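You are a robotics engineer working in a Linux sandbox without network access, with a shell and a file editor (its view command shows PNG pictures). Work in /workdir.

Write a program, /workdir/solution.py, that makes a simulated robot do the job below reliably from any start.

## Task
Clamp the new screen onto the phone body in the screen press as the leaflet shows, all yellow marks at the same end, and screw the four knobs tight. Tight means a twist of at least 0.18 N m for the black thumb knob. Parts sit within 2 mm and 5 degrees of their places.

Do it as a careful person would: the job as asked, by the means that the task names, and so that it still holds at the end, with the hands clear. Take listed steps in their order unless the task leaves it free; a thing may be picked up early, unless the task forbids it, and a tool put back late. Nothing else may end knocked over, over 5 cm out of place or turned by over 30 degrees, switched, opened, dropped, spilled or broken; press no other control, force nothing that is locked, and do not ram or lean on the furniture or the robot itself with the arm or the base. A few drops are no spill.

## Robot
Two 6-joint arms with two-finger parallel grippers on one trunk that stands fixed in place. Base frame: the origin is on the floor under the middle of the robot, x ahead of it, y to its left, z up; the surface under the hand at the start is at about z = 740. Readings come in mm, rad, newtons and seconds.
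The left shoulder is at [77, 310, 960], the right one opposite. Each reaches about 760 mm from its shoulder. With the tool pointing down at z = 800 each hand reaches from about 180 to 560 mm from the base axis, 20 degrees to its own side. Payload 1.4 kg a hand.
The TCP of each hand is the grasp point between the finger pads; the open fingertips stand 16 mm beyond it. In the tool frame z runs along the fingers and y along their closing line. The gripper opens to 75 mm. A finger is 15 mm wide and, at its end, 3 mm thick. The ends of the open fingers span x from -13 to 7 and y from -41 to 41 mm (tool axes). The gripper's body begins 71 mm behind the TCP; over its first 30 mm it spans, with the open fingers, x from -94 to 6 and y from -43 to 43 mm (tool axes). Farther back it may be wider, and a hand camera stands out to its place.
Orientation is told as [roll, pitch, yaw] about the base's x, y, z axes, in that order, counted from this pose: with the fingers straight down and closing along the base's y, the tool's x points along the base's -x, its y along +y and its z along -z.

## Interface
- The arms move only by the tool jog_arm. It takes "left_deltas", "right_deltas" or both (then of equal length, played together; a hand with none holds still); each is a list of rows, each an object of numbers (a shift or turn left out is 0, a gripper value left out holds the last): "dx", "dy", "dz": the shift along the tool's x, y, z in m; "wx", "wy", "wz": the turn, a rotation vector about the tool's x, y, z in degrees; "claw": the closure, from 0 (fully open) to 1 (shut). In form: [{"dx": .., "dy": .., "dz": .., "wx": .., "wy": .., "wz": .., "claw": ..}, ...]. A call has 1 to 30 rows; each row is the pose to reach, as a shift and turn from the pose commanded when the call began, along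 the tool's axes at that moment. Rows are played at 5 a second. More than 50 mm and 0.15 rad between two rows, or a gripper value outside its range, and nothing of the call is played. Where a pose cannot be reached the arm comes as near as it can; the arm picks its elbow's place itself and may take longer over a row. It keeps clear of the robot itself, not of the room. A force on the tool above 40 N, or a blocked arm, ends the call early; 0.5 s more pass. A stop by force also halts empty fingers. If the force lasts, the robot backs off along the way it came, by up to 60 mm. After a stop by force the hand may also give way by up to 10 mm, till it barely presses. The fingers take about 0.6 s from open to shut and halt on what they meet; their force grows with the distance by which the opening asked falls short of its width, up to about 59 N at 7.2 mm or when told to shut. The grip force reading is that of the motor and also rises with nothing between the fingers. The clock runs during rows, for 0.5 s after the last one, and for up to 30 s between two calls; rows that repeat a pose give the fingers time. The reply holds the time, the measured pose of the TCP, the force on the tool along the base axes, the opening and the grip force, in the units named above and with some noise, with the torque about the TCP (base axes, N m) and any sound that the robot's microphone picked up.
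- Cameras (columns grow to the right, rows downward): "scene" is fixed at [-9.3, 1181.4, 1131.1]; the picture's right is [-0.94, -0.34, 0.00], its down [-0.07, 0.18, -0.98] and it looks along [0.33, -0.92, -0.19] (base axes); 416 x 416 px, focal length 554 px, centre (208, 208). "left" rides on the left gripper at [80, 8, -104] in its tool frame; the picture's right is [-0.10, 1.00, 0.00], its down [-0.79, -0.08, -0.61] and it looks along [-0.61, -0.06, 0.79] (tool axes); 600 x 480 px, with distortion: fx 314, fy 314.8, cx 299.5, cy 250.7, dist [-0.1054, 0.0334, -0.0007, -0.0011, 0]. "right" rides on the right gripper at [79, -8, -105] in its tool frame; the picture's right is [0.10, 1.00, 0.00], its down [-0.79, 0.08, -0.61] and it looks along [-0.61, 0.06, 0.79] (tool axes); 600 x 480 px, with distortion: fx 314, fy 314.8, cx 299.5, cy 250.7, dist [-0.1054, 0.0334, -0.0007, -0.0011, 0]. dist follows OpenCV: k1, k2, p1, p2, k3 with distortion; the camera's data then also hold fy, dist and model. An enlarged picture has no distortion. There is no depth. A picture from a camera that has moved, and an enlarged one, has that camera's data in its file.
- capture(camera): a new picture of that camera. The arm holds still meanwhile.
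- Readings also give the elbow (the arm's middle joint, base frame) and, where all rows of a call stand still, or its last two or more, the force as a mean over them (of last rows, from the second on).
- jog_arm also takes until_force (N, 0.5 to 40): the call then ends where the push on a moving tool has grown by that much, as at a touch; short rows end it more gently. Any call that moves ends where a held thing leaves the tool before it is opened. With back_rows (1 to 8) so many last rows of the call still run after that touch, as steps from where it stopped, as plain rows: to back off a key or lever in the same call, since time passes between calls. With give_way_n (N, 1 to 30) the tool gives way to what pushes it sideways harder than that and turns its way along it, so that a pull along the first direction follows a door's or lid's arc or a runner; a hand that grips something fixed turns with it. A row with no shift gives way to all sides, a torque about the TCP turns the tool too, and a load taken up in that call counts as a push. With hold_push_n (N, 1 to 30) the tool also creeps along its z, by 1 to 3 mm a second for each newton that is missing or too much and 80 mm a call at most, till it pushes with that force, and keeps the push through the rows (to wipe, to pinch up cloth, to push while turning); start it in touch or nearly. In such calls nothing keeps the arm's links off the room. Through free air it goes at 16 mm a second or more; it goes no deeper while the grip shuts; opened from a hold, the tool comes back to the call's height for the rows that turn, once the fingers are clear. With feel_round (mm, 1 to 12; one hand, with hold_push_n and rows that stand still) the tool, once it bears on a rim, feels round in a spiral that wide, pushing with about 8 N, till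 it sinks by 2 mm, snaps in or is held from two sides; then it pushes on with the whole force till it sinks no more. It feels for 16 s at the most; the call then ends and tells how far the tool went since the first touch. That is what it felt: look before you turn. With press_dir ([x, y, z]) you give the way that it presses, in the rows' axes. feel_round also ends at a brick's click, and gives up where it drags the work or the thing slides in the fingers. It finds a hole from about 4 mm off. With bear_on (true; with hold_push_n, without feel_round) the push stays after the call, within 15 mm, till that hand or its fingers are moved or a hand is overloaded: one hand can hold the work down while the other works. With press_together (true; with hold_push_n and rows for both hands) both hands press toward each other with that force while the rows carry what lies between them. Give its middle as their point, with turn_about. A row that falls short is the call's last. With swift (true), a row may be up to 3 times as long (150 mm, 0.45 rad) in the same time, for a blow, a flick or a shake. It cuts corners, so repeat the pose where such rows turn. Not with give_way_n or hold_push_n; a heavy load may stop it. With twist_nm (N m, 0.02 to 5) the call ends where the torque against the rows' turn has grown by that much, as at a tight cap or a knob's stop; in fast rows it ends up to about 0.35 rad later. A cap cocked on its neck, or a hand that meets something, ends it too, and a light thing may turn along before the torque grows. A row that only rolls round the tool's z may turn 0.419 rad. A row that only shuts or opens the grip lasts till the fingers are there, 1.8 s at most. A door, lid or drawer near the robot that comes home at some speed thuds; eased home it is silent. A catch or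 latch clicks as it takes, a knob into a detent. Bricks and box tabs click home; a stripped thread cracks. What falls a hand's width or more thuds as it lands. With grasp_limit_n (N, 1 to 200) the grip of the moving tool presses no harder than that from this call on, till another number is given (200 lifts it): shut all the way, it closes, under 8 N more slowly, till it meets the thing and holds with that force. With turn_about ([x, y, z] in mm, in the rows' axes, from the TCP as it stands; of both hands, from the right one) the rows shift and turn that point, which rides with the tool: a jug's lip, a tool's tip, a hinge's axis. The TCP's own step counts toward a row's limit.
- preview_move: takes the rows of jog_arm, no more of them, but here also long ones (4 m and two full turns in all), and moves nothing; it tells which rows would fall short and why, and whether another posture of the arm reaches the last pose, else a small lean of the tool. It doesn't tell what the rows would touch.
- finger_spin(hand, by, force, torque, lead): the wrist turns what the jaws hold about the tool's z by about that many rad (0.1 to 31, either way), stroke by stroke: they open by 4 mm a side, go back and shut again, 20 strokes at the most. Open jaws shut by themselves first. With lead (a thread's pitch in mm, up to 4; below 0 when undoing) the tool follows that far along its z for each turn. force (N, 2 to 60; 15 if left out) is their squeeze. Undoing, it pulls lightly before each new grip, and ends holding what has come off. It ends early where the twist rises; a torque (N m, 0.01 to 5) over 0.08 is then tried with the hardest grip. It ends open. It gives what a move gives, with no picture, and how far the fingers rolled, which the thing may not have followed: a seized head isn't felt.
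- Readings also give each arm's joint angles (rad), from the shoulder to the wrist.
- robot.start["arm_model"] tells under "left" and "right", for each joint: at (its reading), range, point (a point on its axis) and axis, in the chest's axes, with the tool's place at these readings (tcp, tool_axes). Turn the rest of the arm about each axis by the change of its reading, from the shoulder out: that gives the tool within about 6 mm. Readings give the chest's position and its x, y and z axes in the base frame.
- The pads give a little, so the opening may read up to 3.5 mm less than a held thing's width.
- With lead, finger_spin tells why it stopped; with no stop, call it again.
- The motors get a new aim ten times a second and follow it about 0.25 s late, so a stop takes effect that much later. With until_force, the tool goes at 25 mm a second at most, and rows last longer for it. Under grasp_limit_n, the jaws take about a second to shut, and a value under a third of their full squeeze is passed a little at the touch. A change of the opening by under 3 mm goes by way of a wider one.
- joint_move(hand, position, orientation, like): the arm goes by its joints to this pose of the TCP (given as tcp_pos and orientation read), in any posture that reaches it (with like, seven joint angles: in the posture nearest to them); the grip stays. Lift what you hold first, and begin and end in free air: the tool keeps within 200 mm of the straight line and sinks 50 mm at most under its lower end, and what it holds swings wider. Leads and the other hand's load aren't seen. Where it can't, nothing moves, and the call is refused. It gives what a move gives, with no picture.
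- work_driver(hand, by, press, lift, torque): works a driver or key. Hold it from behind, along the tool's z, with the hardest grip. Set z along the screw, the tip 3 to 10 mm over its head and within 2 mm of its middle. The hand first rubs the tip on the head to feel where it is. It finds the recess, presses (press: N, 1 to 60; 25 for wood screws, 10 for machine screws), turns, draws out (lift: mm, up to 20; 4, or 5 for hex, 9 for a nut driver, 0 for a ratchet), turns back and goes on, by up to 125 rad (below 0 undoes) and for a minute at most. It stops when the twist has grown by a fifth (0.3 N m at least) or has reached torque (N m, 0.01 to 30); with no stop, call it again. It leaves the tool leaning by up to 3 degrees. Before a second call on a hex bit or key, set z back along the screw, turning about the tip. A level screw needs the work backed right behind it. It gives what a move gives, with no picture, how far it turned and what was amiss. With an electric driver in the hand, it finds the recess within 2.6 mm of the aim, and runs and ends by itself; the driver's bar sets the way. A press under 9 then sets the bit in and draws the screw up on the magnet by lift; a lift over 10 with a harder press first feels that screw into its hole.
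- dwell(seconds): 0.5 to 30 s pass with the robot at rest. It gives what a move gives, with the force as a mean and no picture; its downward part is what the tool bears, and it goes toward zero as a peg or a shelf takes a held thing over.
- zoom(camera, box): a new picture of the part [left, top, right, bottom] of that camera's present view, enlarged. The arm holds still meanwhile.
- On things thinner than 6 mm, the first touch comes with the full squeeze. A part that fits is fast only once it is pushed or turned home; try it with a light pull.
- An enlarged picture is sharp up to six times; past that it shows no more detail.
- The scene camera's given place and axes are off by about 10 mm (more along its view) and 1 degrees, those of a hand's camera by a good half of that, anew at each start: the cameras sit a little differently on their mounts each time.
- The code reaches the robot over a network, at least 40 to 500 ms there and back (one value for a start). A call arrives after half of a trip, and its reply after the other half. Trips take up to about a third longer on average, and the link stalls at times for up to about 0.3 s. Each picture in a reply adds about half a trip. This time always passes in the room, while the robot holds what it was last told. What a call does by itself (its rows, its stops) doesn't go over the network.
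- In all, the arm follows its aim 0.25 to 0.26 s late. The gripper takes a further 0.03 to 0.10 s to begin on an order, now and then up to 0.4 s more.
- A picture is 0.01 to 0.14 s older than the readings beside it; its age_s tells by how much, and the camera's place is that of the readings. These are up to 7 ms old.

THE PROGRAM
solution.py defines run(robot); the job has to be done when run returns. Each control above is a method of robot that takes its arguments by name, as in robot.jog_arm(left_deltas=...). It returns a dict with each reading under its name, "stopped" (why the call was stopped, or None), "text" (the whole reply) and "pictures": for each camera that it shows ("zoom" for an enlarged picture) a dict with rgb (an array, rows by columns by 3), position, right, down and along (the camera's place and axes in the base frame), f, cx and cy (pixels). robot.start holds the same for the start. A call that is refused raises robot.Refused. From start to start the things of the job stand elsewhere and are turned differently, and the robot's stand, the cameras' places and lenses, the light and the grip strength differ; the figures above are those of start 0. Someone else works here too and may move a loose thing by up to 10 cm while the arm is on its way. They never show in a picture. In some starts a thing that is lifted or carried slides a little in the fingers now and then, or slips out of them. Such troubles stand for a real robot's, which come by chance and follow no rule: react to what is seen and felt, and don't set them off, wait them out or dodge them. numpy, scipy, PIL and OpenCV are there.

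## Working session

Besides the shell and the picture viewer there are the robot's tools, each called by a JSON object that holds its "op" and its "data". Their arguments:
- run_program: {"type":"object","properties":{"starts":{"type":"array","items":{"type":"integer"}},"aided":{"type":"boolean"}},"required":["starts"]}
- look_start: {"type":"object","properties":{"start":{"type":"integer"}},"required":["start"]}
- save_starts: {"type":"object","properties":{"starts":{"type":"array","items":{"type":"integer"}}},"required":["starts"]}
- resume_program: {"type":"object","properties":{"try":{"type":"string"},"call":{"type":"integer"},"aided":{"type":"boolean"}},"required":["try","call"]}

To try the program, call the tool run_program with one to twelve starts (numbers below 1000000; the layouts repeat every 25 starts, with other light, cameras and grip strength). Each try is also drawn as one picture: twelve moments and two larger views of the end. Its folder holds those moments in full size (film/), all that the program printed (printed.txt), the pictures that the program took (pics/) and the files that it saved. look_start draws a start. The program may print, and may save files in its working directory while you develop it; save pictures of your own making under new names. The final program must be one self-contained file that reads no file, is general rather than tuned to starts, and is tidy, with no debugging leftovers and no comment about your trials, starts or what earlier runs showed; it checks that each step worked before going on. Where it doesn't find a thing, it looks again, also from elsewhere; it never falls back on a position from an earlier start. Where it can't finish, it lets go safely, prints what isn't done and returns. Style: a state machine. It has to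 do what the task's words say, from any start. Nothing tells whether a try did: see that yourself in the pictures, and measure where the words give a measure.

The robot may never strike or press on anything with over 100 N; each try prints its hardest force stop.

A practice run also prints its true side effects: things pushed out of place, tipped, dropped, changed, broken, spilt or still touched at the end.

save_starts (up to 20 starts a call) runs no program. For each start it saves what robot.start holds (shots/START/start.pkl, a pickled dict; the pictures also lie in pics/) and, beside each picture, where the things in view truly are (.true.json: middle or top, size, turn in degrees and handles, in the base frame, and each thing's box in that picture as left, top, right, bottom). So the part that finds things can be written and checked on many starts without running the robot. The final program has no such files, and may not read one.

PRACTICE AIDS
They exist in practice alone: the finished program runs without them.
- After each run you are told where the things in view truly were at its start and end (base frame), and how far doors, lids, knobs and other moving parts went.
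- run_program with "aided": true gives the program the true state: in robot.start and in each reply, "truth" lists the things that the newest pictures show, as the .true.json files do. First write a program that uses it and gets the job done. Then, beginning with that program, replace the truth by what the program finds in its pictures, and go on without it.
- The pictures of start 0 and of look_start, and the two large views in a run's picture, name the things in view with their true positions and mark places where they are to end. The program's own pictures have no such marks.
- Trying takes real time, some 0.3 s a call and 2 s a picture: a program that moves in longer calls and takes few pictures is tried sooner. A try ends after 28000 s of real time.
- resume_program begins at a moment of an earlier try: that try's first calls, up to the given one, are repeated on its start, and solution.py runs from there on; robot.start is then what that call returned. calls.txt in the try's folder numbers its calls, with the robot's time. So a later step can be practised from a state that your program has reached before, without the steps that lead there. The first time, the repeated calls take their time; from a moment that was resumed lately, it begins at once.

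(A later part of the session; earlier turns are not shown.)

```bash
cd /workdir && cat src/50_arm.py src/60_plan.py
```

```text
# ---------------------------------------------------------------- moving

# How far each joint's command has to lead for the joint to keep sliding.
FRICTION = np.array([2, 26, 16, 15, 12, 10]) * 1e-3
# A shake that dies away leaves the wrist joints at their command, whatever their friction.
WRIST_SHAKE = np.outer([30, 30, -22, -22, 15, 15, -9, -9, 0], [0, 0, 0, 1, 1, 0.8]) * 1e-3
ROW_SHIFT, ROW_TURN, MOST_ROWS = 48.0, 0.145, 30
TRAVEL_Z = PRESS_Z + STUD_TOP + 35


class Setback(Exception):
    """A step did not work out."""


class Arm:
    """Drives one arm joint by joint, and knows how its readings differ from the truth."""

    def __init__(self, robot, side):
        self.robot, self.side, self.sign = robot, side, 1 if side == "left" else -1
        self.offsets = np.zeros(6)          # true joint angles less read ones
        self.sag = np.zeros(3)              # how far the load keeps the wrist joints from their command
        self.note(robot.start)
        self.command = self.angles.copy()
        picture = robot.start["pictures"].get(side) or robot.capture(camera=side)["pictures"][side]
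        self.lens = Lens(picture)
        self.read_mount = inverse(forward(self.sign, self.angles)) @ camera_pose(picture)
        self.mount = self.read_mount        # the camera's true pose from the fingertips

    @property
    def joints(self):
        return self.angles + self.offsets

    @property
    def tip(self):
        return forward(self.sign, self.joints)

    def note(self, reply):
        """Takes in the readings of a reply. The tool's position is read more finely than the joints."""
        read = np.array(reply[self.side + "_joint angles"])
        self.angles = np.array([-self.sign * read[0], read[1], read[3], read[4],
                                self.sign * (read[5] - np.pi / 2), -self.sign * read[6]])
        turn = Rotation.from_euler("xyz", reply[self.side + "_orientation"]).as_matrix() @ FINGERS_DOWN
        self.sharpen(pose(reply[self.side + "_tcp_pos"], turn) @ pose(TIP_IN_TOOL), 6e-4, 6e-4)
        self.gap = reply[self.side + "_finger_gap"]
        self.force = np.array(reply[self.side + "_force"])
        self.torque = np.array(reply[self.side + "_torque"])

    def sharpen(self, read_tip, turn_noise, joint_noise):
        weights = 1 / np.repeat([0.1, turn_noise], 3)
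        system = np.vstack([jacobian(self.sign, self.angles) * weights[:, None], np.eye(6) / joint_noise])
        gaps = np.r_[difference(read_tip, forward(self.sign, self.angles)) * weights, np.zeros(6)]
        self.angles = self.angles + np.linalg.lstsq(system, gaps, rcond=None)[0]

    def tcp_at(self, angles):
        return forward(self.sign, angles) @ pose(-TIP_IN_TOOL)

    def steps_between(self, start, end, shift, turn):
        change = difference(self.tcp_at(end), self.tcp_at(start))
        return max(norm(change[:3]) / shift, norm(change[3:]) / turn, abs(end - start).max() / (1.5 * turn))

    def send(self, commands, gap=None, **options):
        """Plays joint commands as rows. Gives the reason if the robot stopped early."""
        rows = [self.command]
        for command in commands:
            count = int(1.02 * self.steps_between(rows[-1], command, ROW_SHIFT, ROW_TURN)) + 1
            rows += list(np.linspace(rows[-1], command, count + 1)[1:])
        claw = {} if gap is None else {"claw": float(np.clip(1 - gap / FULL_GAP, 0, 1))}
        for first in range(1, len(rows), MOST_ROWS):
            origin, deltas = inverse(self.tcp_at(self.command)), []
            for row in rows[first:first + MOST_ROWS]:
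                step = origin @ self.tcp_at(row)
                values = np.r_[step[:3, 3] / 1000, rot_vector(step[:3, :3]) / DEG].tolist()
                deltas.append(dict(zip(("dx", "dy", "dz", "wx", "wy", "wz"), values), **claw))
            reply = self.robot.jog_arm(**{self.side + "_deltas": deltas}, **options)
            self.command = rows[first + len(deltas) - 1]
            self.note(reply)
            if reply["stopped"] or "out of reach" in reply["text"]:
                self.anchor()
                return reply["stopped"] or "out of reach"
        return None

    def play(self, commands, gap=None, **options):
        stopped = self.send(commands, gap, **options)
        if stopped:
            raise Setback(f"the {self.side} arm stopped: {stopped}")

    def anchor(self):
        """Makes the present pose the commanded one, so that rows count from a known pose."""
        self.command, tcp = self.angles.copy(), self.tcp_at(self.angles)
        orientation = Rotation.from_matrix(tcp[:3, :3] @ FINGERS_DOWN).as_euler("xyz")
        self.note(self.robot.joint_move(hand=self.side, position=tcp[:3, 3].tolist(), orientation=orientation.tolist()))

    def led(self, path):
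        """The commands that make the joints follow the path in spite of their friction."""
        path = np.array(path) - self.offsets
        lead, commands = np.zeros(6), []
        for before, row in zip([self.angles, *path], path):
            lead = np.clip(lead + (row - before) / 3e-3, -1, 1)
            commands.append(row + lead * FRICTION)
        return commands

    def follow(self, waypoints, gap=None, pace=1.0):
        """Eases through waypoints of joint angles and comes to rest, with slack joints, at the last."""
        waypoints = np.array([self.joints, *waypoints])
        lengths = [self.steps_between(a, b, 40 * pace, 0.13 * pace) + 1e-6 for a, b in zip(waypoints, waypoints[1:])]
        marks = np.r_[0, np.cumsum(lengths)]
        count = int(marks[-1]) + 3
        speeds = np.minimum(1, np.minimum(np.arange(1, count + 1) / 2, np.arange(count, 0, -1) / 4))
        times = np.cumsum(speeds) / speeds.sum() * marks[-1]
        commands = self.led(np.array([np.interp(times, marks, column) for column in waypoints.T]).T)
        self.play(commands + [commands[-1], waypoints[-1] - self.offsets], gap)

    def at_height(self, joints, z, point=(0, 0, 0)):
        """The joints with the shoulder alone turned so that a point of the hand lies at the height z."""
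        joints = np.array(joints)
        axis = toward(joints[0] + np.pi / 2)
        pivot = np.array([SHOULDER_X, self.sign * SHOULDER_Y, SHOULDER_Z]) + toward(joints[0]) * SHOULDER_OUT
        for _ in range(4):
            here = apply(forward(self.sign, joints), point)
            joints[1] += np.clip((z - here[2]) / min(np.cross(axis, here - pivot)[2], -50), -0.4, 0.4)
        return joints

    def plumb(self, joints, z, step):
        """A path that takes the fingertips to the height z, straight up or down as far as the arm's reach allows."""
        path, start = [joints], forward(self.sign, joints)[2, 3]
        for height in np.linspace(start, z, int(abs(z - start) / step) + 2)[1:]:
            tip = forward(self.sign, path[-1])
            straight = joints_for(self.sign, moved(tip, (max(0.1 - trunk_room(tip), 0), 0, height - tip[2, 3])))
            path.append(self.at_height(path[-1], height) if straight is None else straight)
        return path

    def travel(self, goal, gap=None, z=TRAVEL_Z, pace=1.0):
        """Goes up to the height z, across, and down to the goal."""
        def raised(joints):
            return self.plumb(joints, max(z, forward(self.sign, joints)[2, 3]), 25)

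        up, down = raised(self.joints), raised(goal)[::-1]
        across = [raised(joints)[-1] for joints in np.linspace(up[-1], down[0], 8)]
        self.follow(up + across + down, gap, pace)
        self.sag = np.zeros(3)

    def rise(self, height):
        self.follow(self.plumb(self.joints, self.tip[2, 3] + height, 10), pace=0.25)

    def lower(self, z):
        """Lowers the fingertips straight toward z and leaves them bearing on what they meet."""
        commands = self.led(self.plumb(self.joints, z, 3))
        self.play(commands + commands[-1:] * 2)

    def swing(self, z, point=(0, 0, 0)):
        """Moves a point of the hand toward the height z by the shoulder alone, friction holding the other joints.

        The arm is so soft that it bears on what it meets with about a newton for each 3 mm that are left."""
        depth = apply(self.tip, point)[2] - z
        goal = self.at_height(self.joints, z, point) - self.offsets
        commands = np.tile(self.command, (int(abs(depth) / 3) + 2, 1))
        commands[:, 1] = np.linspace(self.angles[1], goal[1], len(commands)) + (1 if depth > 0 else -1.25) * FRICTION[1]
        self.play([*commands, commands[-1]])

    def landing(self, want, point):
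        """The joints that, by shoulder and wrist alone, give a point of the hand its place and yaw in the pose `want`."""
        joints, free, matched = self.joints, [1, 3, 4, 5], [0, 1, 2, 5]
        for _ in range(4):
            miss = difference(want @ pose(point), forward(self.sign, joints) @ pose(point))
            joints[free] += np.linalg.solve(jacobian(self.sign, joints, point)[np.ix_(matched, free)], miss[matched])
        return joints

    def aim(self, want, point, within, radius):
        """Sets the arm so that swinging down brings a point of the hand to its place in the pose `want`.

        Only the wrist can make small steps, so the whole arm moves only if the wrist would tilt the hand too much."""
        target = apply(want, point)
        goal, _ = nearest_joints(self.sign, want, target, 12 * DEG)
        if goal is None:
            raise Setback("the place is out of reach")
        if norm(difference(forward(self.sign, self.landing(want, point)), forward(self.sign, goal))[3:]) > 2 * DEG:
            self.follow([self.at_height(goal, max(apply(self.tip, point)[2], target[2] + 14), point)], pace=0.25)
        for shakes in range(10):
            miss = difference(forward(self.sign, self.at_height(self.joints, target[2], point)) @ pose(point), want @ pose(point))
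            if norm(miss[:3]) + abs(miss[5]) * radius < within * (1 + shakes / 8):
                break
            wrist = (self.landing(want, point) - self.offsets)[3:]
            self.play(np.r_[self.command[0], self.angles[1], self.command[2], wrist + self.sag] + WRIST_SHAKE)
            self.sag += 0.35 * (wrist - self.angles[3:])

    def relax(self):
        self.play([self.angles])

    def set_gap(self, gap, **options):
        self.play([self.angles] * 3, gap, **options)

    def look(self, point=None, radius=None, box=None):
        """A view from the hand's camera: all of it, or enlarged around a point."""
        if point is not None:
            seen = apply(inverse(self.tip @ self.mount), point)
            half = np.clip(self.lens.focal[0] * radius / max(seen[2], 50), 40, 240) * np.array([1.25, 1])
            centre = np.clip(self.lens.project(seen), half, self.lens.size - half)
            box = np.r_[centre - half, centre + half].round().astype(int).tolist() if half[1] < 200 else None
        if box is None:
            picture = self.robot.capture(camera=self.side)["pictures"][self.side]
        else:
            picture = self.robot.zoom(camera=self.side, box=box)["pictures"]["zoom"]
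        self.sharpen(camera_pose(picture) @ inverse(self.read_mount), 3e-4, 2e-3)
        tip = self.tip
        return View(picture, tip @ self.mount, [solid.at(tip) for solid in hand_solids(round(self.gap))[:-1]])

    def viewpoint(self, point, distance, yaw, lean):
        """The joints from which the point shows at this distance, clear of the fingers; None if there are none."""
        turn = tool_rotation(yaw, lean)
        tip = pose(point - turn @ apply(self.mount, distance * unit([0, -0.36, 1])), turn)
        return joints_for(self.sign, tip)


def calibrate(arms, sightings, tips, press):
    """Finds the joint offsets, the camera mounts and the press's pose.

    A sighting is an arm, its read angles and the press's pose from its camera; tips are in the cameras' frames."""
    of_an_arm = np.r_[np.array([0.7, 1, 1, 2.3, 2.3, 2.3]) * DEG, np.full(3, 7.0), np.full(3, 0.6 * DEG)]
    spreads = np.r_[np.tile(of_an_arm, len(arms)), 100, 100, 1, 1]

    def unpack(scaled):
        values = scaled * spreads
        own = {arm: (part[:6], moved(arm.read_mount, part[6:9], part[9:]))
               for arm, part in zip(arms, values[:-4].reshape(-1, 12))}
        return own, moved(press, values[-4:-1], EZ * values[-1])

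    def misfit(scaled):
        own, frame = unpack(scaled)
        rows = [apply(own[arm][1], tip) / 0.15 for arm, tip in tips.items()]
        for arm, angles, seen in sightings:
            offsets, mount = own[arm]
            error = difference(forward(arm.sign, angles + offsets) @ mount @ seen, frame) / np.repeat([1, 0.3 * DEG], 3)
            rows.append(error / (1 + error @ error / 25) ** 0.25)
        return np.concatenate([scaled, *rows])

    own, frame = unpack(least_squares(misfit, np.zeros(len(spreads)), max_nfev=15).x)
    for arm in arms:
        arm.offsets, arm.mount = own[arm]
    return frame


# ---------------------------------------------------------------- planning

FIRST_TURN = 60 * DEG       # with which a knob takes its thread
SPIN_GAP, STROKE_STEP = 42, 8 * DEG
AMPLE_ROOM = 5
LEANS = np.r_[-36:42:3, 42:53:1.5] * DEG
EASY_LEANS = (-36 * DEG, 42 * DEG)      # between these the camera keeps well off the ground
WEDGE = np.array([np.sin(WEDGE_LEAN), 0, np.cos(WEDGE_LEAN)])       # a finger's middle line, in tool axes
EASEL = np.array([(BOARD_HALF[0] + 32 + 0.45 * z, y, z) for y in range(-220, 221, 20) for z in range(-20, 220, 20)])
BOARD_RIM = np.vstack([np.linspace(side * BOARD_HALF * start, side * BOARD_HALF, count)
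                       for side in (1, -1) for start, count in (((1, -1), 160), ((-1, 1), 70))]) @ np.eye(2, 3) + EZ * (BOARD_Z - PRESS_Z)
SHARED_SPOTS = np.array(list(product(range(280, 480, 15), range(-100, 200, 20), [0.0])))


@dataclass
class Grasp:
    arm: Arm
    tip: np.ndarray         # the fingertips' pose on the part
    joints: np.ndarray
    grip: np.ndarray        # the part's pose from the fingertips once they have shut
    width: float            # of the part between the fingers
    depth: float            # how far the fingertips reach below the point that they take
    cost: float
    on_ground: bool         # whether the fingers go down until they touch
    gap: float = FULL_GAP
    room: float = None      # how far the hand keeps off other things
    taken: np.ndarray = None    # the grip as it was last known for sure
    seat: np.ndarray = None     # where the part goes in the press; None if it is to be set down anew
    goal: np.ndarray = None     # the joints that take it there


def tips_around(point, turn, z):
    """The pose of fingertips that reach down to z and have the point in the middle of their pads."""
    heel_below = max(-turn[2] @ HEEL, 0)
    middle_line, point = turn @ WEDGE, point + turn[:, 0] * heel_below
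    return pose(point + middle_line * (z + heel_below - point[2]) / middle_line[2], turn)


def settled(kind, grip):
    """The grip as the shutting fingers leave it: the part lies midway between them and square to them."""
    if kind.round:
        across = unit(EY - grip[1, 2] * grip[:3, 2])
    else:
        across = max((side * axis for axis in grip[:3, 1:3].T for side in (1, -1)), key=lambda axis: axis[1])
    turn = unit(np.cross(across, EY)) * np.arccos(min(across[1], 1))
    middle = apply(grip, kind.middle)
    grip = moved(turned_about(grip, middle, turn), -middle[1] * EY)
    return turned_over(kind, grip) if grip[2, 2] > 0 and kind in (BAR, COLLAR) else grip


def turned_over(kind, frame):
    return frame @ pose(EZ * kind.height, rot(EX * np.pi))


def hand_for(kind, frame, grip, yaw):
    """The fingertips' pose that holds the part at the frame; a round part is turned so that the hand has this yaw."""
    tip = frame @ inverse(grip)
    return turned_about(tip, frame[:3, 3], EZ * (yaw - yaw_of(tip))) if kind.round else tip


def around(points, centre, radius=220):
    return points[norm((points - centre)[:, :2]) < radius]


def yaw_of(tip):
    return heading(np.cross(tip[:3, 1], EZ))


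class Bench:
    """What is known to stand where, and the ways of handling a part among it."""

    def __init__(self):
        self.shape = PressShape()
        self.press = self.board = None
        self.loose = []
        self.failed_tips = []       # the fingertips' poses in grasps that did not work out

    def ground_z(self, points, margin=0.0):
        """The height of the table, the board, the press or its stack under the points, each grown by the margin."""
        slabs = [(self.board, BOARD_HALF, BOARD_Z), (self.press, (self.shape.length / 2, self.shape.width / 2), PRESS_Z)]
        slabs += [(self.press @ part.frame, (part.kind.length / 2, part.kind.width / 2),
                   PRESS_Z + part.kind.seat_z + part.kind.height) for part in self.shape.seated if not part.kind.round]
        return np.max([np.where(np.all(abs(apply(inverse(frame), points)[..., :2]) < np.add(half, margin), -1), top, TABLE_Z)
                       for frame, half, top in slabs], 0)

    def is_seated(self, part, within):
        """Whether what was taken for a loose part is one that already sits in the press."""
        alike = [other for other in self.shape.seated if other.kind is part.kind or other.kind.flat and part.kind.flat]
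        return any(norm(apply(self.press, other.middle) - part.middle) < within for other in alike)

    def free_seats(self, kind):
        taken = [part.frame[:2, 3] for part in self.shape.seated if part.kind is kind]
        return [seat for seat in kind.seats if all(norm(seat[:2, 3] - place) > 10 for place in taken)]

    def seats_under(self, part):
        """The free seats that a loose part seems to have dropped into, the right way round."""
        kind, frame = part.kind, inverse(self.press) @ part.frame
        if tilt_of(frame) > 5 * DEG or kind in MARKED and frame[0, 0] < 0:
            return []
        return [seat for seat in self.free_seats(kind) if norm(seat[:3, 3] + EZ * kind.seat_z - frame[:3, 3]) < 6]

    def press_rims(self, above=0.0):
        points = apply(self.press, np.vstack([self.shape.rims, *(part.rims for part in self.shape.seated)]))
        return points[points[:, 2] > above]

    def obstacles(self, but=None):
        return np.vstack([self.press_rims(), apply(self.board, EASEL), apply(self.board, BOARD_RIM),
                          *(part.rims for part in self.loose if part is not but and part.score > SURE)])

    def room(self, tip, gap, obstacles):
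        """How far the hand keeps off the obstacles, and its bulk off the ground."""
        bulk = apply(tip, hand_corners(gap)[-2:])
        distances = [(bulk[..., 2] - min(self.ground_z(bulk, 30).max(), BOARD_Z)).min() - 4]
        obstacles = obstacles[obstacles[:, 2] > min(tip[2, 3], apply(tip, HEEL)[2]) + 1.5]
        if len(obstacles):
            distances += [solid.distance(apply(inverse(tip), obstacles)).min() for solid in hand_solids(gap)]
        return min(distances)

    def failures_near(self, tip):
        return sum(norm(difference(tip, other) * np.repeat([1, 40], 3)) < 16 for other in self.failed_tips)

    def grasps(self, arm, part, leans=LEANS):
        """The ways in which the arm reaches the part, neighbours aside."""
        kind, frame, top = part.kind, part.frame, part.rims[:, 2].max()
        if kind.round and abs(frame[2, 2]) > np.cos(20 * DEG):
            yaws = np.arange(0, 2 * np.pi, 15 * DEG)
        else:
            yaws = heading(frame[:3, 2 if kind.round else 0]) + np.array([0, np.pi])
        offsets = (0,) if kind.round else (0, -5, 5, -20, 20, -35, 35, -48, 48) if kind.flat else (0, -12, 12, -24, 24)
        for yaw, offset in product(yaws, offsets):
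            point = apply(frame, kind.middle + offset * EX)
            sweep = point + np.outer([-1, 0, 1], toward(yaw + np.pi / 2)) * (kind.width / 2 + 10)
            ground = np.r_[self.ground_z(sweep, 6), self.ground_z(sweep, -6)]
            z = max(ground.max(), point[2] - max(kind.middle[2] + 2.5, 0 if kind.flat else kind.width / 2))
            if z > point[2] + 2:
                continue
            drift = swing_slope(arm.sign, point) * (z - top)        # of the fingers, while they pass the part
            for lean in leans:
                tip = tips_around(point, tool_rotation(yaw, lean), z)
                tip = moved(tip, tip[:3, 1] * (tip[:3, 1] @ drift) / 2)
                joints = joints_for(arm.sign, tip)
                if joints is not None and trunk_room(tip) > 12:
                    cost = (strain(joints) + (offset / 25) ** 2 + abs(lean - WEDGE_LEAN) + 0.3 * joints[5] ** 2
                            + max(lean - EASY_LEANS[1] + 3 * DEG, 0) / (2 * DEG) + np.ptp(ground) / 4 + (tip[2, 3] - z) / 3
                            + max(3 - trunk_room(tip) / 10, 0) + 2 * self.failures_near(tip))
                    grip = settled(kind, inverse(tip) @ frame)
                    yield Grasp(arm, tip, joints, grip, np.ptp(kind.rims @ grip[1, :3]), point[2] - z, cost, z < ground.max() + 2)

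    def room_for(self, grasp, part, others):
        """Gives the grasp the opening with which the fingers best swing down past the part and its neighbours."""
        if grasp.room is None:
            heights = np.linspace(grasp.tip[2, 3], part.rims[:, 2].max(), 3)
            tips = [forward(grasp.arm.sign, grasp.arm.at_height(grasp.joints, z)) for z in heights]
            grasp.room = -np.inf
            for gap in np.minimum(part.kind.width + np.array([26, 40, 14]), FULL_GAP):
                if grasp.room <= AMPLE_ROOM:
                    room = min(min(self.room(tip, gap, others), self.room(tip, gap, part.rims) + 2) for tip in tips)
                    if room > grasp.room:
                        grasp.room, grasp.gap = room, gap
        return grasp.room

    def to_seat(self, arm, part, grip):
        """The best free seat for a part that is held so: cost, seat and the joints at its entry."""
        kind, options = part.kind, []
        for seat, end in product(self.free_seats(kind), (0,) if kind.round or kind in MARKED else (0, np.pi)):
            seat = moved(seat, turn=EZ * end)
            entry = self.press @ moved(seat, EZ * kind.entry_z)
            tip = hand_for(kind, entry, grip, bearing(arm.sign, entry[:3, 3]) + FIRST_TURN / 2 * (kind is KNOB))
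            joints, tilt = nearest_joints(arm.sign, tip, entry[:3, 3], (10 if kind is BAR else 2) * DEG)
            home = moved(tip, EZ * (kind.seat_z - kind.entry_z))
            if joints is not None and self.room(home, kind.width + 6, self.press_rims(home[2, 3] + 8)) > 3:
                options.append((strain(joints) + tilt / DEG - seat[0, 3] / 60, seat, joints))
        return min(options, key=lambda option: option[0], default=None)

    def direct(self, arm, part):
        """The grasps with which the arm can take the part straight to a seat, best first."""
        grasps, known = [], {}
        for grasp in self.grasps(arm, part, LEANS[LEANS <= EASY_LEANS[1]]):
            key = (grasp.grip[:3, 2:] * [40, 0.5]).round().astype(int).tobytes(), part.kind.round or grasp.grip[1, 1] > 0
            if key not in known:
                known[key] = self.to_seat(arm, part, grasp.grip)
            if known[key] is not None:
                cost, grasp.seat, grasp.goal = known[key]
                grasp.cost += cost
                grasps.append(grasp)
        return sorted(grasps, key=lambda grasp: grasp.cost)

    def indirect(self, arms, part):
        """The grasps with which the part can be set down anew, first those that leave it upright."""
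        grasps = [grasp for arm in arms for grasp in self.grasps(arm, part)]
        for grasp in grasps:
            upright_at = np.arctan2(-grasp.grip[0, 2], -grasp.grip[2, 2])
            grasp.cost += abs(upright_at - np.clip(upright_at, *EASY_LEANS)) / (3 * DEG)
        return sorted(grasps, key=lambda grasp: grasp.cost)

    def free_spots(self, part, tip, grip):
        """Poses, turned like `tip`, that set the held part down on level ground and clear of everything."""
        lying = Part(part.kind, pose(rotation=tip[:3, :3]) @ grip)
        rims, solid = lying.rims, Solid.around(lying.rims)
        needed = np.vstack([rims, circle(part.kind.width / 2 + 20, lying.middle, 8)[0]])
        ground = np.hstack([self.ground_z(needed[::2] + SHARED_SPOTS[:, None], margin) for margin in (10, -10)])
        short_of_risers = apply(inverse(self.board), rims + SHARED_SPOTS[:, None])[..., 0].max(1) < -15
        others = self.obstacles(part)
        for index in np.nonzero((np.ptp(ground, axis=1) == 0) & (ground[:, 0] < PRESS_Z) & short_of_risers)[0]:
            spot = SHARED_SPOTS[index] + EZ * (ground[index, 0] - min(rims[:, 2].min(), tip[2, :3] @ HEEL, 0))
            level_with = around(others, spot, part.kind.length / 2 + 70) * [1, 1, 0] - SHARED_SPOTS[index] + EZ * lying.middle[2]
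            space = solid.distance(level_with).min(initial=45)
            if space > 12:
                yield norm(spot[:2] - [360, 20]) / 150 + (45 - space) / 10, pose(spot, tip[:3, :3])

    def to_ground(self, arm, part, grip, then):
        """The joints that set the held part down as upright as can be, and if upright within reach of the arm `then`."""
        kind = part.kind
        turns = [rot(EX * roll) @ tool_rotation(0, lean) for roll in (0, -36 * DEG, 36 * DEG)
                 for lean in np.arange(*EASY_LEANS, DEG / 2)]
        turn = max(turns, key=lambda turn: turn[2] @ grip[:3, 2])
        upright = turn[2] @ grip[:3, 2] > np.cos(10 * DEG)
        options = []
        for yaw in np.arange(0, 2 * np.pi, 20 * DEG):
            for cost, tip in self.free_spots(part, pose(rotation=rot(EZ * yaw) @ turn), grip):
                joints = joints_for(arm.sign, tip)
                if joints is not None and trunk_room(tip) > 25 and not self.failures_near(tip):
                    cost += strain(joints) + 0.3 * wrap(yaw) ** 2 + 3 * norm(swing_slope(then.sign, tip[:3, 3]))
                    options.append((cost, tip, joints, yaw))
        options.sort(key=lambda option: option[0])
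        others, clear, tried = self.obstacles(part), [], set()
        for _, tip, joints, yaw in options:
            if yaw not in tried and self.room(tip, round(kind.width + 14), others) > 6:
                placed = Part(kind, tip @ grip)
                near = around(others, placed.middle)
                if not upright or any(self.room_for(grasp, placed, near) > 3 for grasp in self.direct(then, placed)[:12]):
                    return joints
                clear.append(joints)
                tried.add(yaw)
        return clear[0] if clear else None

    def plan(self, left, right, part):
        """How to go on with the part: straight to its seat if the left arm can, else to where it then can."""
        others = around(self.obstacles(part), part.middle)
        direct = self.direct(left, part)
        indirect = [] if direct and part.set_downs > 1 else self.indirect((left, right), part)
        choices = [*product((direct, indirect), (AMPLE_ROOM, 2)), *product([direct + indirect], (-1, -4, -8, -15))]
        return next((grasp for grasps, least in choices for grasp in grasps if self.room_for(grasp, part, others) > least), None)

    def stroke(self, arm, knob):
        """The longest clockwise path of the hand around a seated knob, as joint angles."""
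        centre = apply(self.press, knob.frame[:3, 3] * [1, 1, 0] + EZ * (STUD_TOP + 5))
        obstacles = around(self.obstacles(), centre)
        obstacles = obstacles[norm((obstacles - centre)[:, :2]) > KNOB.width]

        def side(sign, lean, least_elbow):
            for yaw in bearing(arm.sign, centre) + sign * np.arange(0.5, 9) * STROKE_STEP:
                tip = tips_around(centre, tool_rotation(yaw, lean), centre[2] - 10)
                joints = joints_for(arm.sign, tip)
                if joints is None or joints[2] < least_elbow or strain(joints) > 1 or self.room(tip, SPIN_GAP, obstacles) < 5:
                    return
                yield joints

        best = []
        for least_elbow in (1.05, 0.9, 0.7):
            for lean in np.arange(18, 38, 3) * DEG:
                path = list(side(1, lean, least_elbow))[::-1] + list(side(-1, lean, least_elbow))
                best = path if len(path) > len(best) else best
            if len(best) > 8:
                break
        return best
```

```bash
cd /workdir && cat src/30_shapes.py; cat src/10_geom.py
```

```text
# ---------------------------------------------------------------- the things' shapes

TABLE_Z, BOARD_Z, RISER_Z, PRESS_Z = 740.0, 748.0, 755.0, 760.0
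BOARD_HALF = np.array([135.0, 320.0])
STUDS = np.array([(33, -47, 0), (33, 47, 0), (-33, -47, 0), (-33, 47, 0)], float)   # press frame: x to the yellow band
PINS = np.array([(50, 33, 0), (50, -33, 0), (-50, 33, 0), (-50, -33, 0), (65.5, 0, 0), (-65.5, 0, 0)], float)
STUD_TOP, PIN_TOP, POST_RADIUS = 50.0, 24.0, 3.0
THREAD_START, THREAD_PITCH = 47.7, 1.0

# How the colour (red, green, blue) changes on leaving a thing across its outline.
ANY, LIGHTER, DARKER = (0, 0, 0), (0.58, 0.58, 0.58), (-0.58, -0.58, -0.58)
LESS_RED, LESS_BLUE, LESS_PURPLE, LESS_YELLOW = (-0.7, 0.7, 0), (0.7, 0, -0.7), (0, 0.8, -0.6), (-0.4, -0.4, 0.8)


def edge_rows(points, along, outward, change):
    """Edge samples, one to a row: point, direction of the edge, outward direction, change of colour."""
    return np.hstack([np.broadcast_to(np.asarray(column, float), np.shape(points))
                      for column in (points, along, outward, change)])


def straight_edge(start, end, outward, change, count):
    return edge_rows(np.linspace(start, end, count), unit(np.subtract(end, start)), outward, change)


def circle(radius, centre=(0, 0, 0), count=40):
    """An outline: points and their outward normals."""
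    normals = np.array([toward(angle) for angle in np.arange(count) * 2 * np.pi / count])
    return centre + radius * normals, normals


def rounded_rectangle(length, width, radius, centre=(0, 0, 0)):
    inner = np.array([length / 2 - radius, width / 2 - radius, 0])
    corners = inner * np.array([(1, -1, 0), (1, 1, 0), (-1, 1, 0), (-1, -1, 0), (1, -1, 0)])
    points, normals = [], []
    for side, (start, end) in enumerate(zip(corners, corners[1:])):
        straight = np.linspace(start, end, int(2.5 * np.sqrt(norm(end - start))))
        points += [*straight, end, end, end]
        normals += [toward((side + part) * np.pi / 2) for part in [0] * len(straight) + [0.25, 0.5, 0.75]]
    return centre + np.array(points) + radius * np.array(normals), np.array(normals)


class Prism:
    """A convex outline drawn out along z. Marks are outlines on its faces, creases the edges between seen faces."""

    def __init__(self, outline, bottom, top, change, marks=(), creases=True):
        (self.points, self.normals), self.bottom, self.top = outline, bottom, top
        self.change, self.marks, self.creases = change, marks, creases
        self.solid = Solid.around(np.vstack([self.points + EZ * bottom, self.points + EZ * top]))

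    def edges(self, eye):
        facing = ((eye - self.points) * self.normals).sum(1)
        rows = []
        for z, up in ((self.top, 1), (self.bottom, -1)):
            face_seen = up * (eye[2] - z) > 0
            rim = edge_rows(self.points + EZ * z, np.cross(EZ, self.normals), self.normals + up * EZ, self.change)
            if face_seen:
                rim[facing > 0, 9:] = ANY
                rows += [edge_rows(points + EZ * z, np.cross(EZ, normals), normals, change)
                         for (points, normals), change in self.marks]
            rows.append(rim[face_seen | (facing > 0) if self.creases else face_seen ^ (facing > 0)])
        inset = 0.15 * (self.top - self.bottom)
        for index in np.nonzero((facing > 0) != np.roll(facing > 0, 1))[0]:
            index -= abs(facing[index - 1]) < abs(facing[index])
            foot = self.points[index]
            rows.append(straight_edge(foot + EZ * (self.bottom + inset), foot + EZ * (self.top - inset),
                                      self.normals[index], self.change, int(4 * inset)))
        return np.vstack(rows)


@dataclass(eq=False)
class Kind:
    """A sort of part. Its frame lies in the middle of its underside, x along its length."""
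    name: str
    length: float
    width: float
    height: float
    prisms: list
    seat_z: float
    seats: list

    @property
    def round(self):
        return self.length == self.width

    @property
    def flat(self):
        return len(self.seats) == 1

    @property
    def middle(self):
        """The middle of what the fingers take it by."""
        return EZ * (self.prisms[0].bottom + self.prisms[0].top) / 2

    @property
    def entry_z(self):
        """The height in the press at which it meets the pins or studs that guide it."""
        return PIN_TOP - 2 if self.flat else STUD_TOP

    @cached_property
    def rims(self):
        return np.vstack([prism.points + EZ * z for prism in self.prisms for z in (prism.bottom, prism.top)])

    def solids(self, frame):
        return [prism.solid.at(frame) for prism in self.prisms]

    def edges(self, eye):
        rows = []
        for prism in self.prisms:
            own = prism.edges(eye)
            for other in self.prisms:
                if other is not prism:
                    own = own[~other.solid.hides(own[:, :3], eye, -0.2)]
            rows.append(own)
        return np.vstack(rows)


def flat_kind(name, seat_z, *prisms):
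    return Kind(name, 124, 59, round(prisms[0].top), list(prisms), seat_z, [pose()])


PHONE_OUTLINE = rounded_rectangle(124, 59, 6)
PAD = flat_kind("red pad", 0, Prism(PHONE_OUTLINE, 0, 5, LESS_RED))
PHONE = flat_kind("phone body", 5,
                  Prism(PHONE_OUTLINE, 0.6, 7, LESS_PURPLE, [(rounded_rectangle(120, 55, 3), DARKER)], creases=False))
GLASS, LABEL = rounded_rectangle(122.4, 57.7, 6), rounded_rectangle(11.6, 30.2, 0.2, (45.9, 0, 0))
SCREEN = flat_kind("screen", 12, Prism(rounded_rectangle(122.7, 58, 6), 0.3, 2.8, ANY,
                                       [(GLASS, LIGHTER), (LABEL, LESS_YELLOW)], creases=False))
PLATE = flat_kind("press plate", 15, Prism(PHONE_OUTLINE, 4, 9.6, ANY),
                  Prism(rounded_rectangle(122, 57, 6), 0, 4, LIGHTER, creases=False))
BAR = Kind("clamp bar", 116, 20, 10,
           [Prism(rounded_rectangle(115.7, 19.8, 0.7), 0.5, 9.7, LESS_BLUE,
                  [(circle(3.4, (x, 0, 0), 16), LIGHTER) for x in (-47, 47)])],
           25, [level((x, 0, 0), np.pi / 2) for x in (33, -33)])
COLLAR = Kind("collar", 16, 16, 8, [Prism(circle(8.08), 0, 8, ANY, [(circle(3.35, count=16), LIGHTER)])],
              35, [pose(stud) for stud in STUDS])
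KNOB = Kind("knob", 26, 26, 15,
            [Prism(circle(12.6, count=56), 6, 14, LIGHTER, creases=False), Prism(circle(7.5), 0, 5, LESS_YELLOW)],
            43, [pose(stud) for stud in STUDS])
LEAFLET = (PAD, PHONE, SCREEN, PLATE, BAR, COLLAR, KNOB)
MARKED = (PHONE, SCREEN)        # their x points to the yellow mark
SURE, MEASURED = 0.83, 2.0      # a part that is spotted with a score above SURE is taken to be there


@dataclass(eq=False)
class Part:
    kind: Kind
    frame: np.ndarray
    score: float = 1.0
    set_downs: int = 0
    hard_steps: int = 0     # of a knob: how often it has been turned on with the twist that is asked for

    @property
    def tight(self):
        return self.hard_steps >= 4

    @property
    def middle(self):
        return apply(self.frame, self.kind.middle)

    @property
    def rims(self):
        return apply(self.frame, self.kind.rims)


class PressShape:
    """The press base and the parts seated on it. Its frame lies in the middle of the top of its plate."""
    length, width, height = 176, 124, 0
    rims = np.vstack([rounded_rectangle(length, width, 3)[0]] + [
        foot + EZ * z for feet, top in ((STUDS, STUD_TOP), (PINS, PIN_TOP)) for foot in feet for z in np.arange(top, 0, -4)])

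    def __init__(self):
        self.seated = []

    def edges(self, eye):
        rows = [straight_edge((x, -56, 0), (x, 56, 0), side * EX, LESS_YELLOW, 24) for x, side in ((72.15, -1), (86.35, 1))]
        for out, along, half, count in ((EY, 80 * EX, 62, 36), (-EY, 80 * EX, 62, 36), (-EX, 54 * EY, 88, 24)):
            side_seen = eye @ out > half + 8
            middle = out * (half - 0.3) - 0.4 * EZ if side_seen else out * (half + 0.1) - 0.75 * EZ
            rows.append(straight_edge(middle - along, middle + along, out, DARKER if side_seen else LIGHTER, count))
        for (out, along, half), side, flank in product(((EY, 56 * EX, 29.5), (EX, 24 * EY, 62)), (-1, 1), (-1, 1)):
            line = out * (side * half + flank * 0.5)        # the printed outline of the phone
            rows.append(straight_edge(line - along, line + along, flank * out, DARKER, int(norm(along) / 3)))
        for feet, low, high, change in ((STUDS, 35, 48, ANY), (PINS, 6, 17, DARKER)):
            for foot in feet:
                away = unit((foot - eye) * [1, 1, 0])
                aside = np.cross(EZ, away)
                for out in (aside, -aside):
                    flank = foot + POST_RADIUS * out
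                    rows.append(straight_edge(flank + low * EZ, flank + high * EZ, out, change, 8))
                if feet is STUDS:
                    brow = foot + away * (POST_RADIUS - 0.6) + STUD_TOP * EZ
                    rows.append(straight_edge(brow - 0.4 * aside, brow + 0.4 * aside, away + EZ, ANY, 5))
        rows = np.vstack(rows)
        for part in self.seated:
            for solid in part.kind.solids(part.frame):
                rows = rows[~solid.hides(rows[:, :3], eye, 0.8)]
            if part.kind is BAR:
                own = BAR.edges(apply(inverse(part.frame), eye))[::3]
                own[:, :9] = own[:, :9] @ np.kron(np.eye(3), part.frame[:3, :3].T)
                own[:, :3] += part.frame[:3, 3]
                rows = np.vstack([rows, own])
        return rows


# ---------------------------------------------------------------- geometry

DEG = np.pi / 180
EX, EY, EZ = np.eye(3)
FINGERS_DOWN = np.diag([-1.0, 1.0, -1.0])


def rot(vector):
    return cv2.Rodrigues(np.asarray(vector, float))[0]


def rot_vector(matrix):
    return Rotation.from_matrix(matrix).as_rotvec()


def pose(position=(0, 0, 0), rotation=None):
    out = np.eye(4)
    out[:3, 3] = position
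    if rotation is not None:
        out[:3, :3] = rotation
    return out


def level(position, yaw=0.0):
    return pose(position, rot(EZ * yaw))


def inverse(frame):
    return pose(-frame[:3, :3].T @ frame[:3, 3], frame[:3, :3].T)


def apply(frame, points):
    return np.asarray(points, float) @ frame[:3, :3].T + frame[:3, 3]


def moved(frame, shift=(0, 0, 0), turn=(0, 0, 0)):
    """The frame shifted, and turned about its own origin, along the base axes."""
    return pose(frame[:3, 3] + shift, rot(turn) @ frame[:3, :3])


def turned_about(frame, point, turn):
    return pose(point, rot(turn)) @ moved(frame, -point)


def difference(frame, other):
    """The shift and the turn that bring `other` to `frame`."""
    return np.r_[frame[:3, 3] - other[:3, 3], rot_vector(frame[:3, :3] @ other[:3, :3].T)]


def norm(vectors):
    return np.linalg.norm(vectors, axis=-1)


def unit(vectors):
    vectors = np.asarray(vectors, float)
    return vectors / np.maximum(norm(vectors), 1e-9)[..., None]


def wrap(angle, period=2 * np.pi):
    return (angle + period / 2) % period - period / 2


def heading(vector):
    return np.arctan2(vector[1], vector[0])


def toward(yaw):
    return np.array([np.cos(yaw), np.sin(yaw), 0.0])


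def tilt_of(frame):
    return np.arccos(np.clip(frame[2, 2], -1, 1))


def tool_rotation(yaw, lean):
    """Closing line level, the fingers leaning by `lean` toward the direction `yaw`."""
    return rot(EZ * yaw) @ rot(-EY * lean) @ FINGERS_DOWN


class Solid:
    """A convex body, kept as the planes that bound it."""

    def __init__(self, planes):
        self.planes = planes

    @classmethod
    def around(cls, points):
        return cls(np.unique(ConvexHull(points).equations.round(5), axis=0))

    @classmethod
    def box(cls, xs, ys, zs):
        return cls.around(list(product(xs, ys, zs)))

    def at(self, frame):
        return Solid(self.planes @ inverse(frame))

    def distance(self, points):
        """No more than the true distance; negative inside."""
        return (points @ self.planes[:, :3].T + self.planes[:, 3]).max(-1)

    def hides(self, points, eye, margin):
        """Whether the body, grown by the margin, cuts the lines of sight to the points."""
        start = self.planes[:, :3] @ eye + self.planes[:, 3] - margin
        slope = (points - eye) @ self.planes[:, :3].T + 1e-9
        cut = -start / slope
        enters = np.where(slope < 0, cut, 0).max(-1)
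        leaves = np.where(slope > 0, cut, 1).min(-1)
        return np.maximum(enters, 0) < np.minimum(leaves, 1)
```

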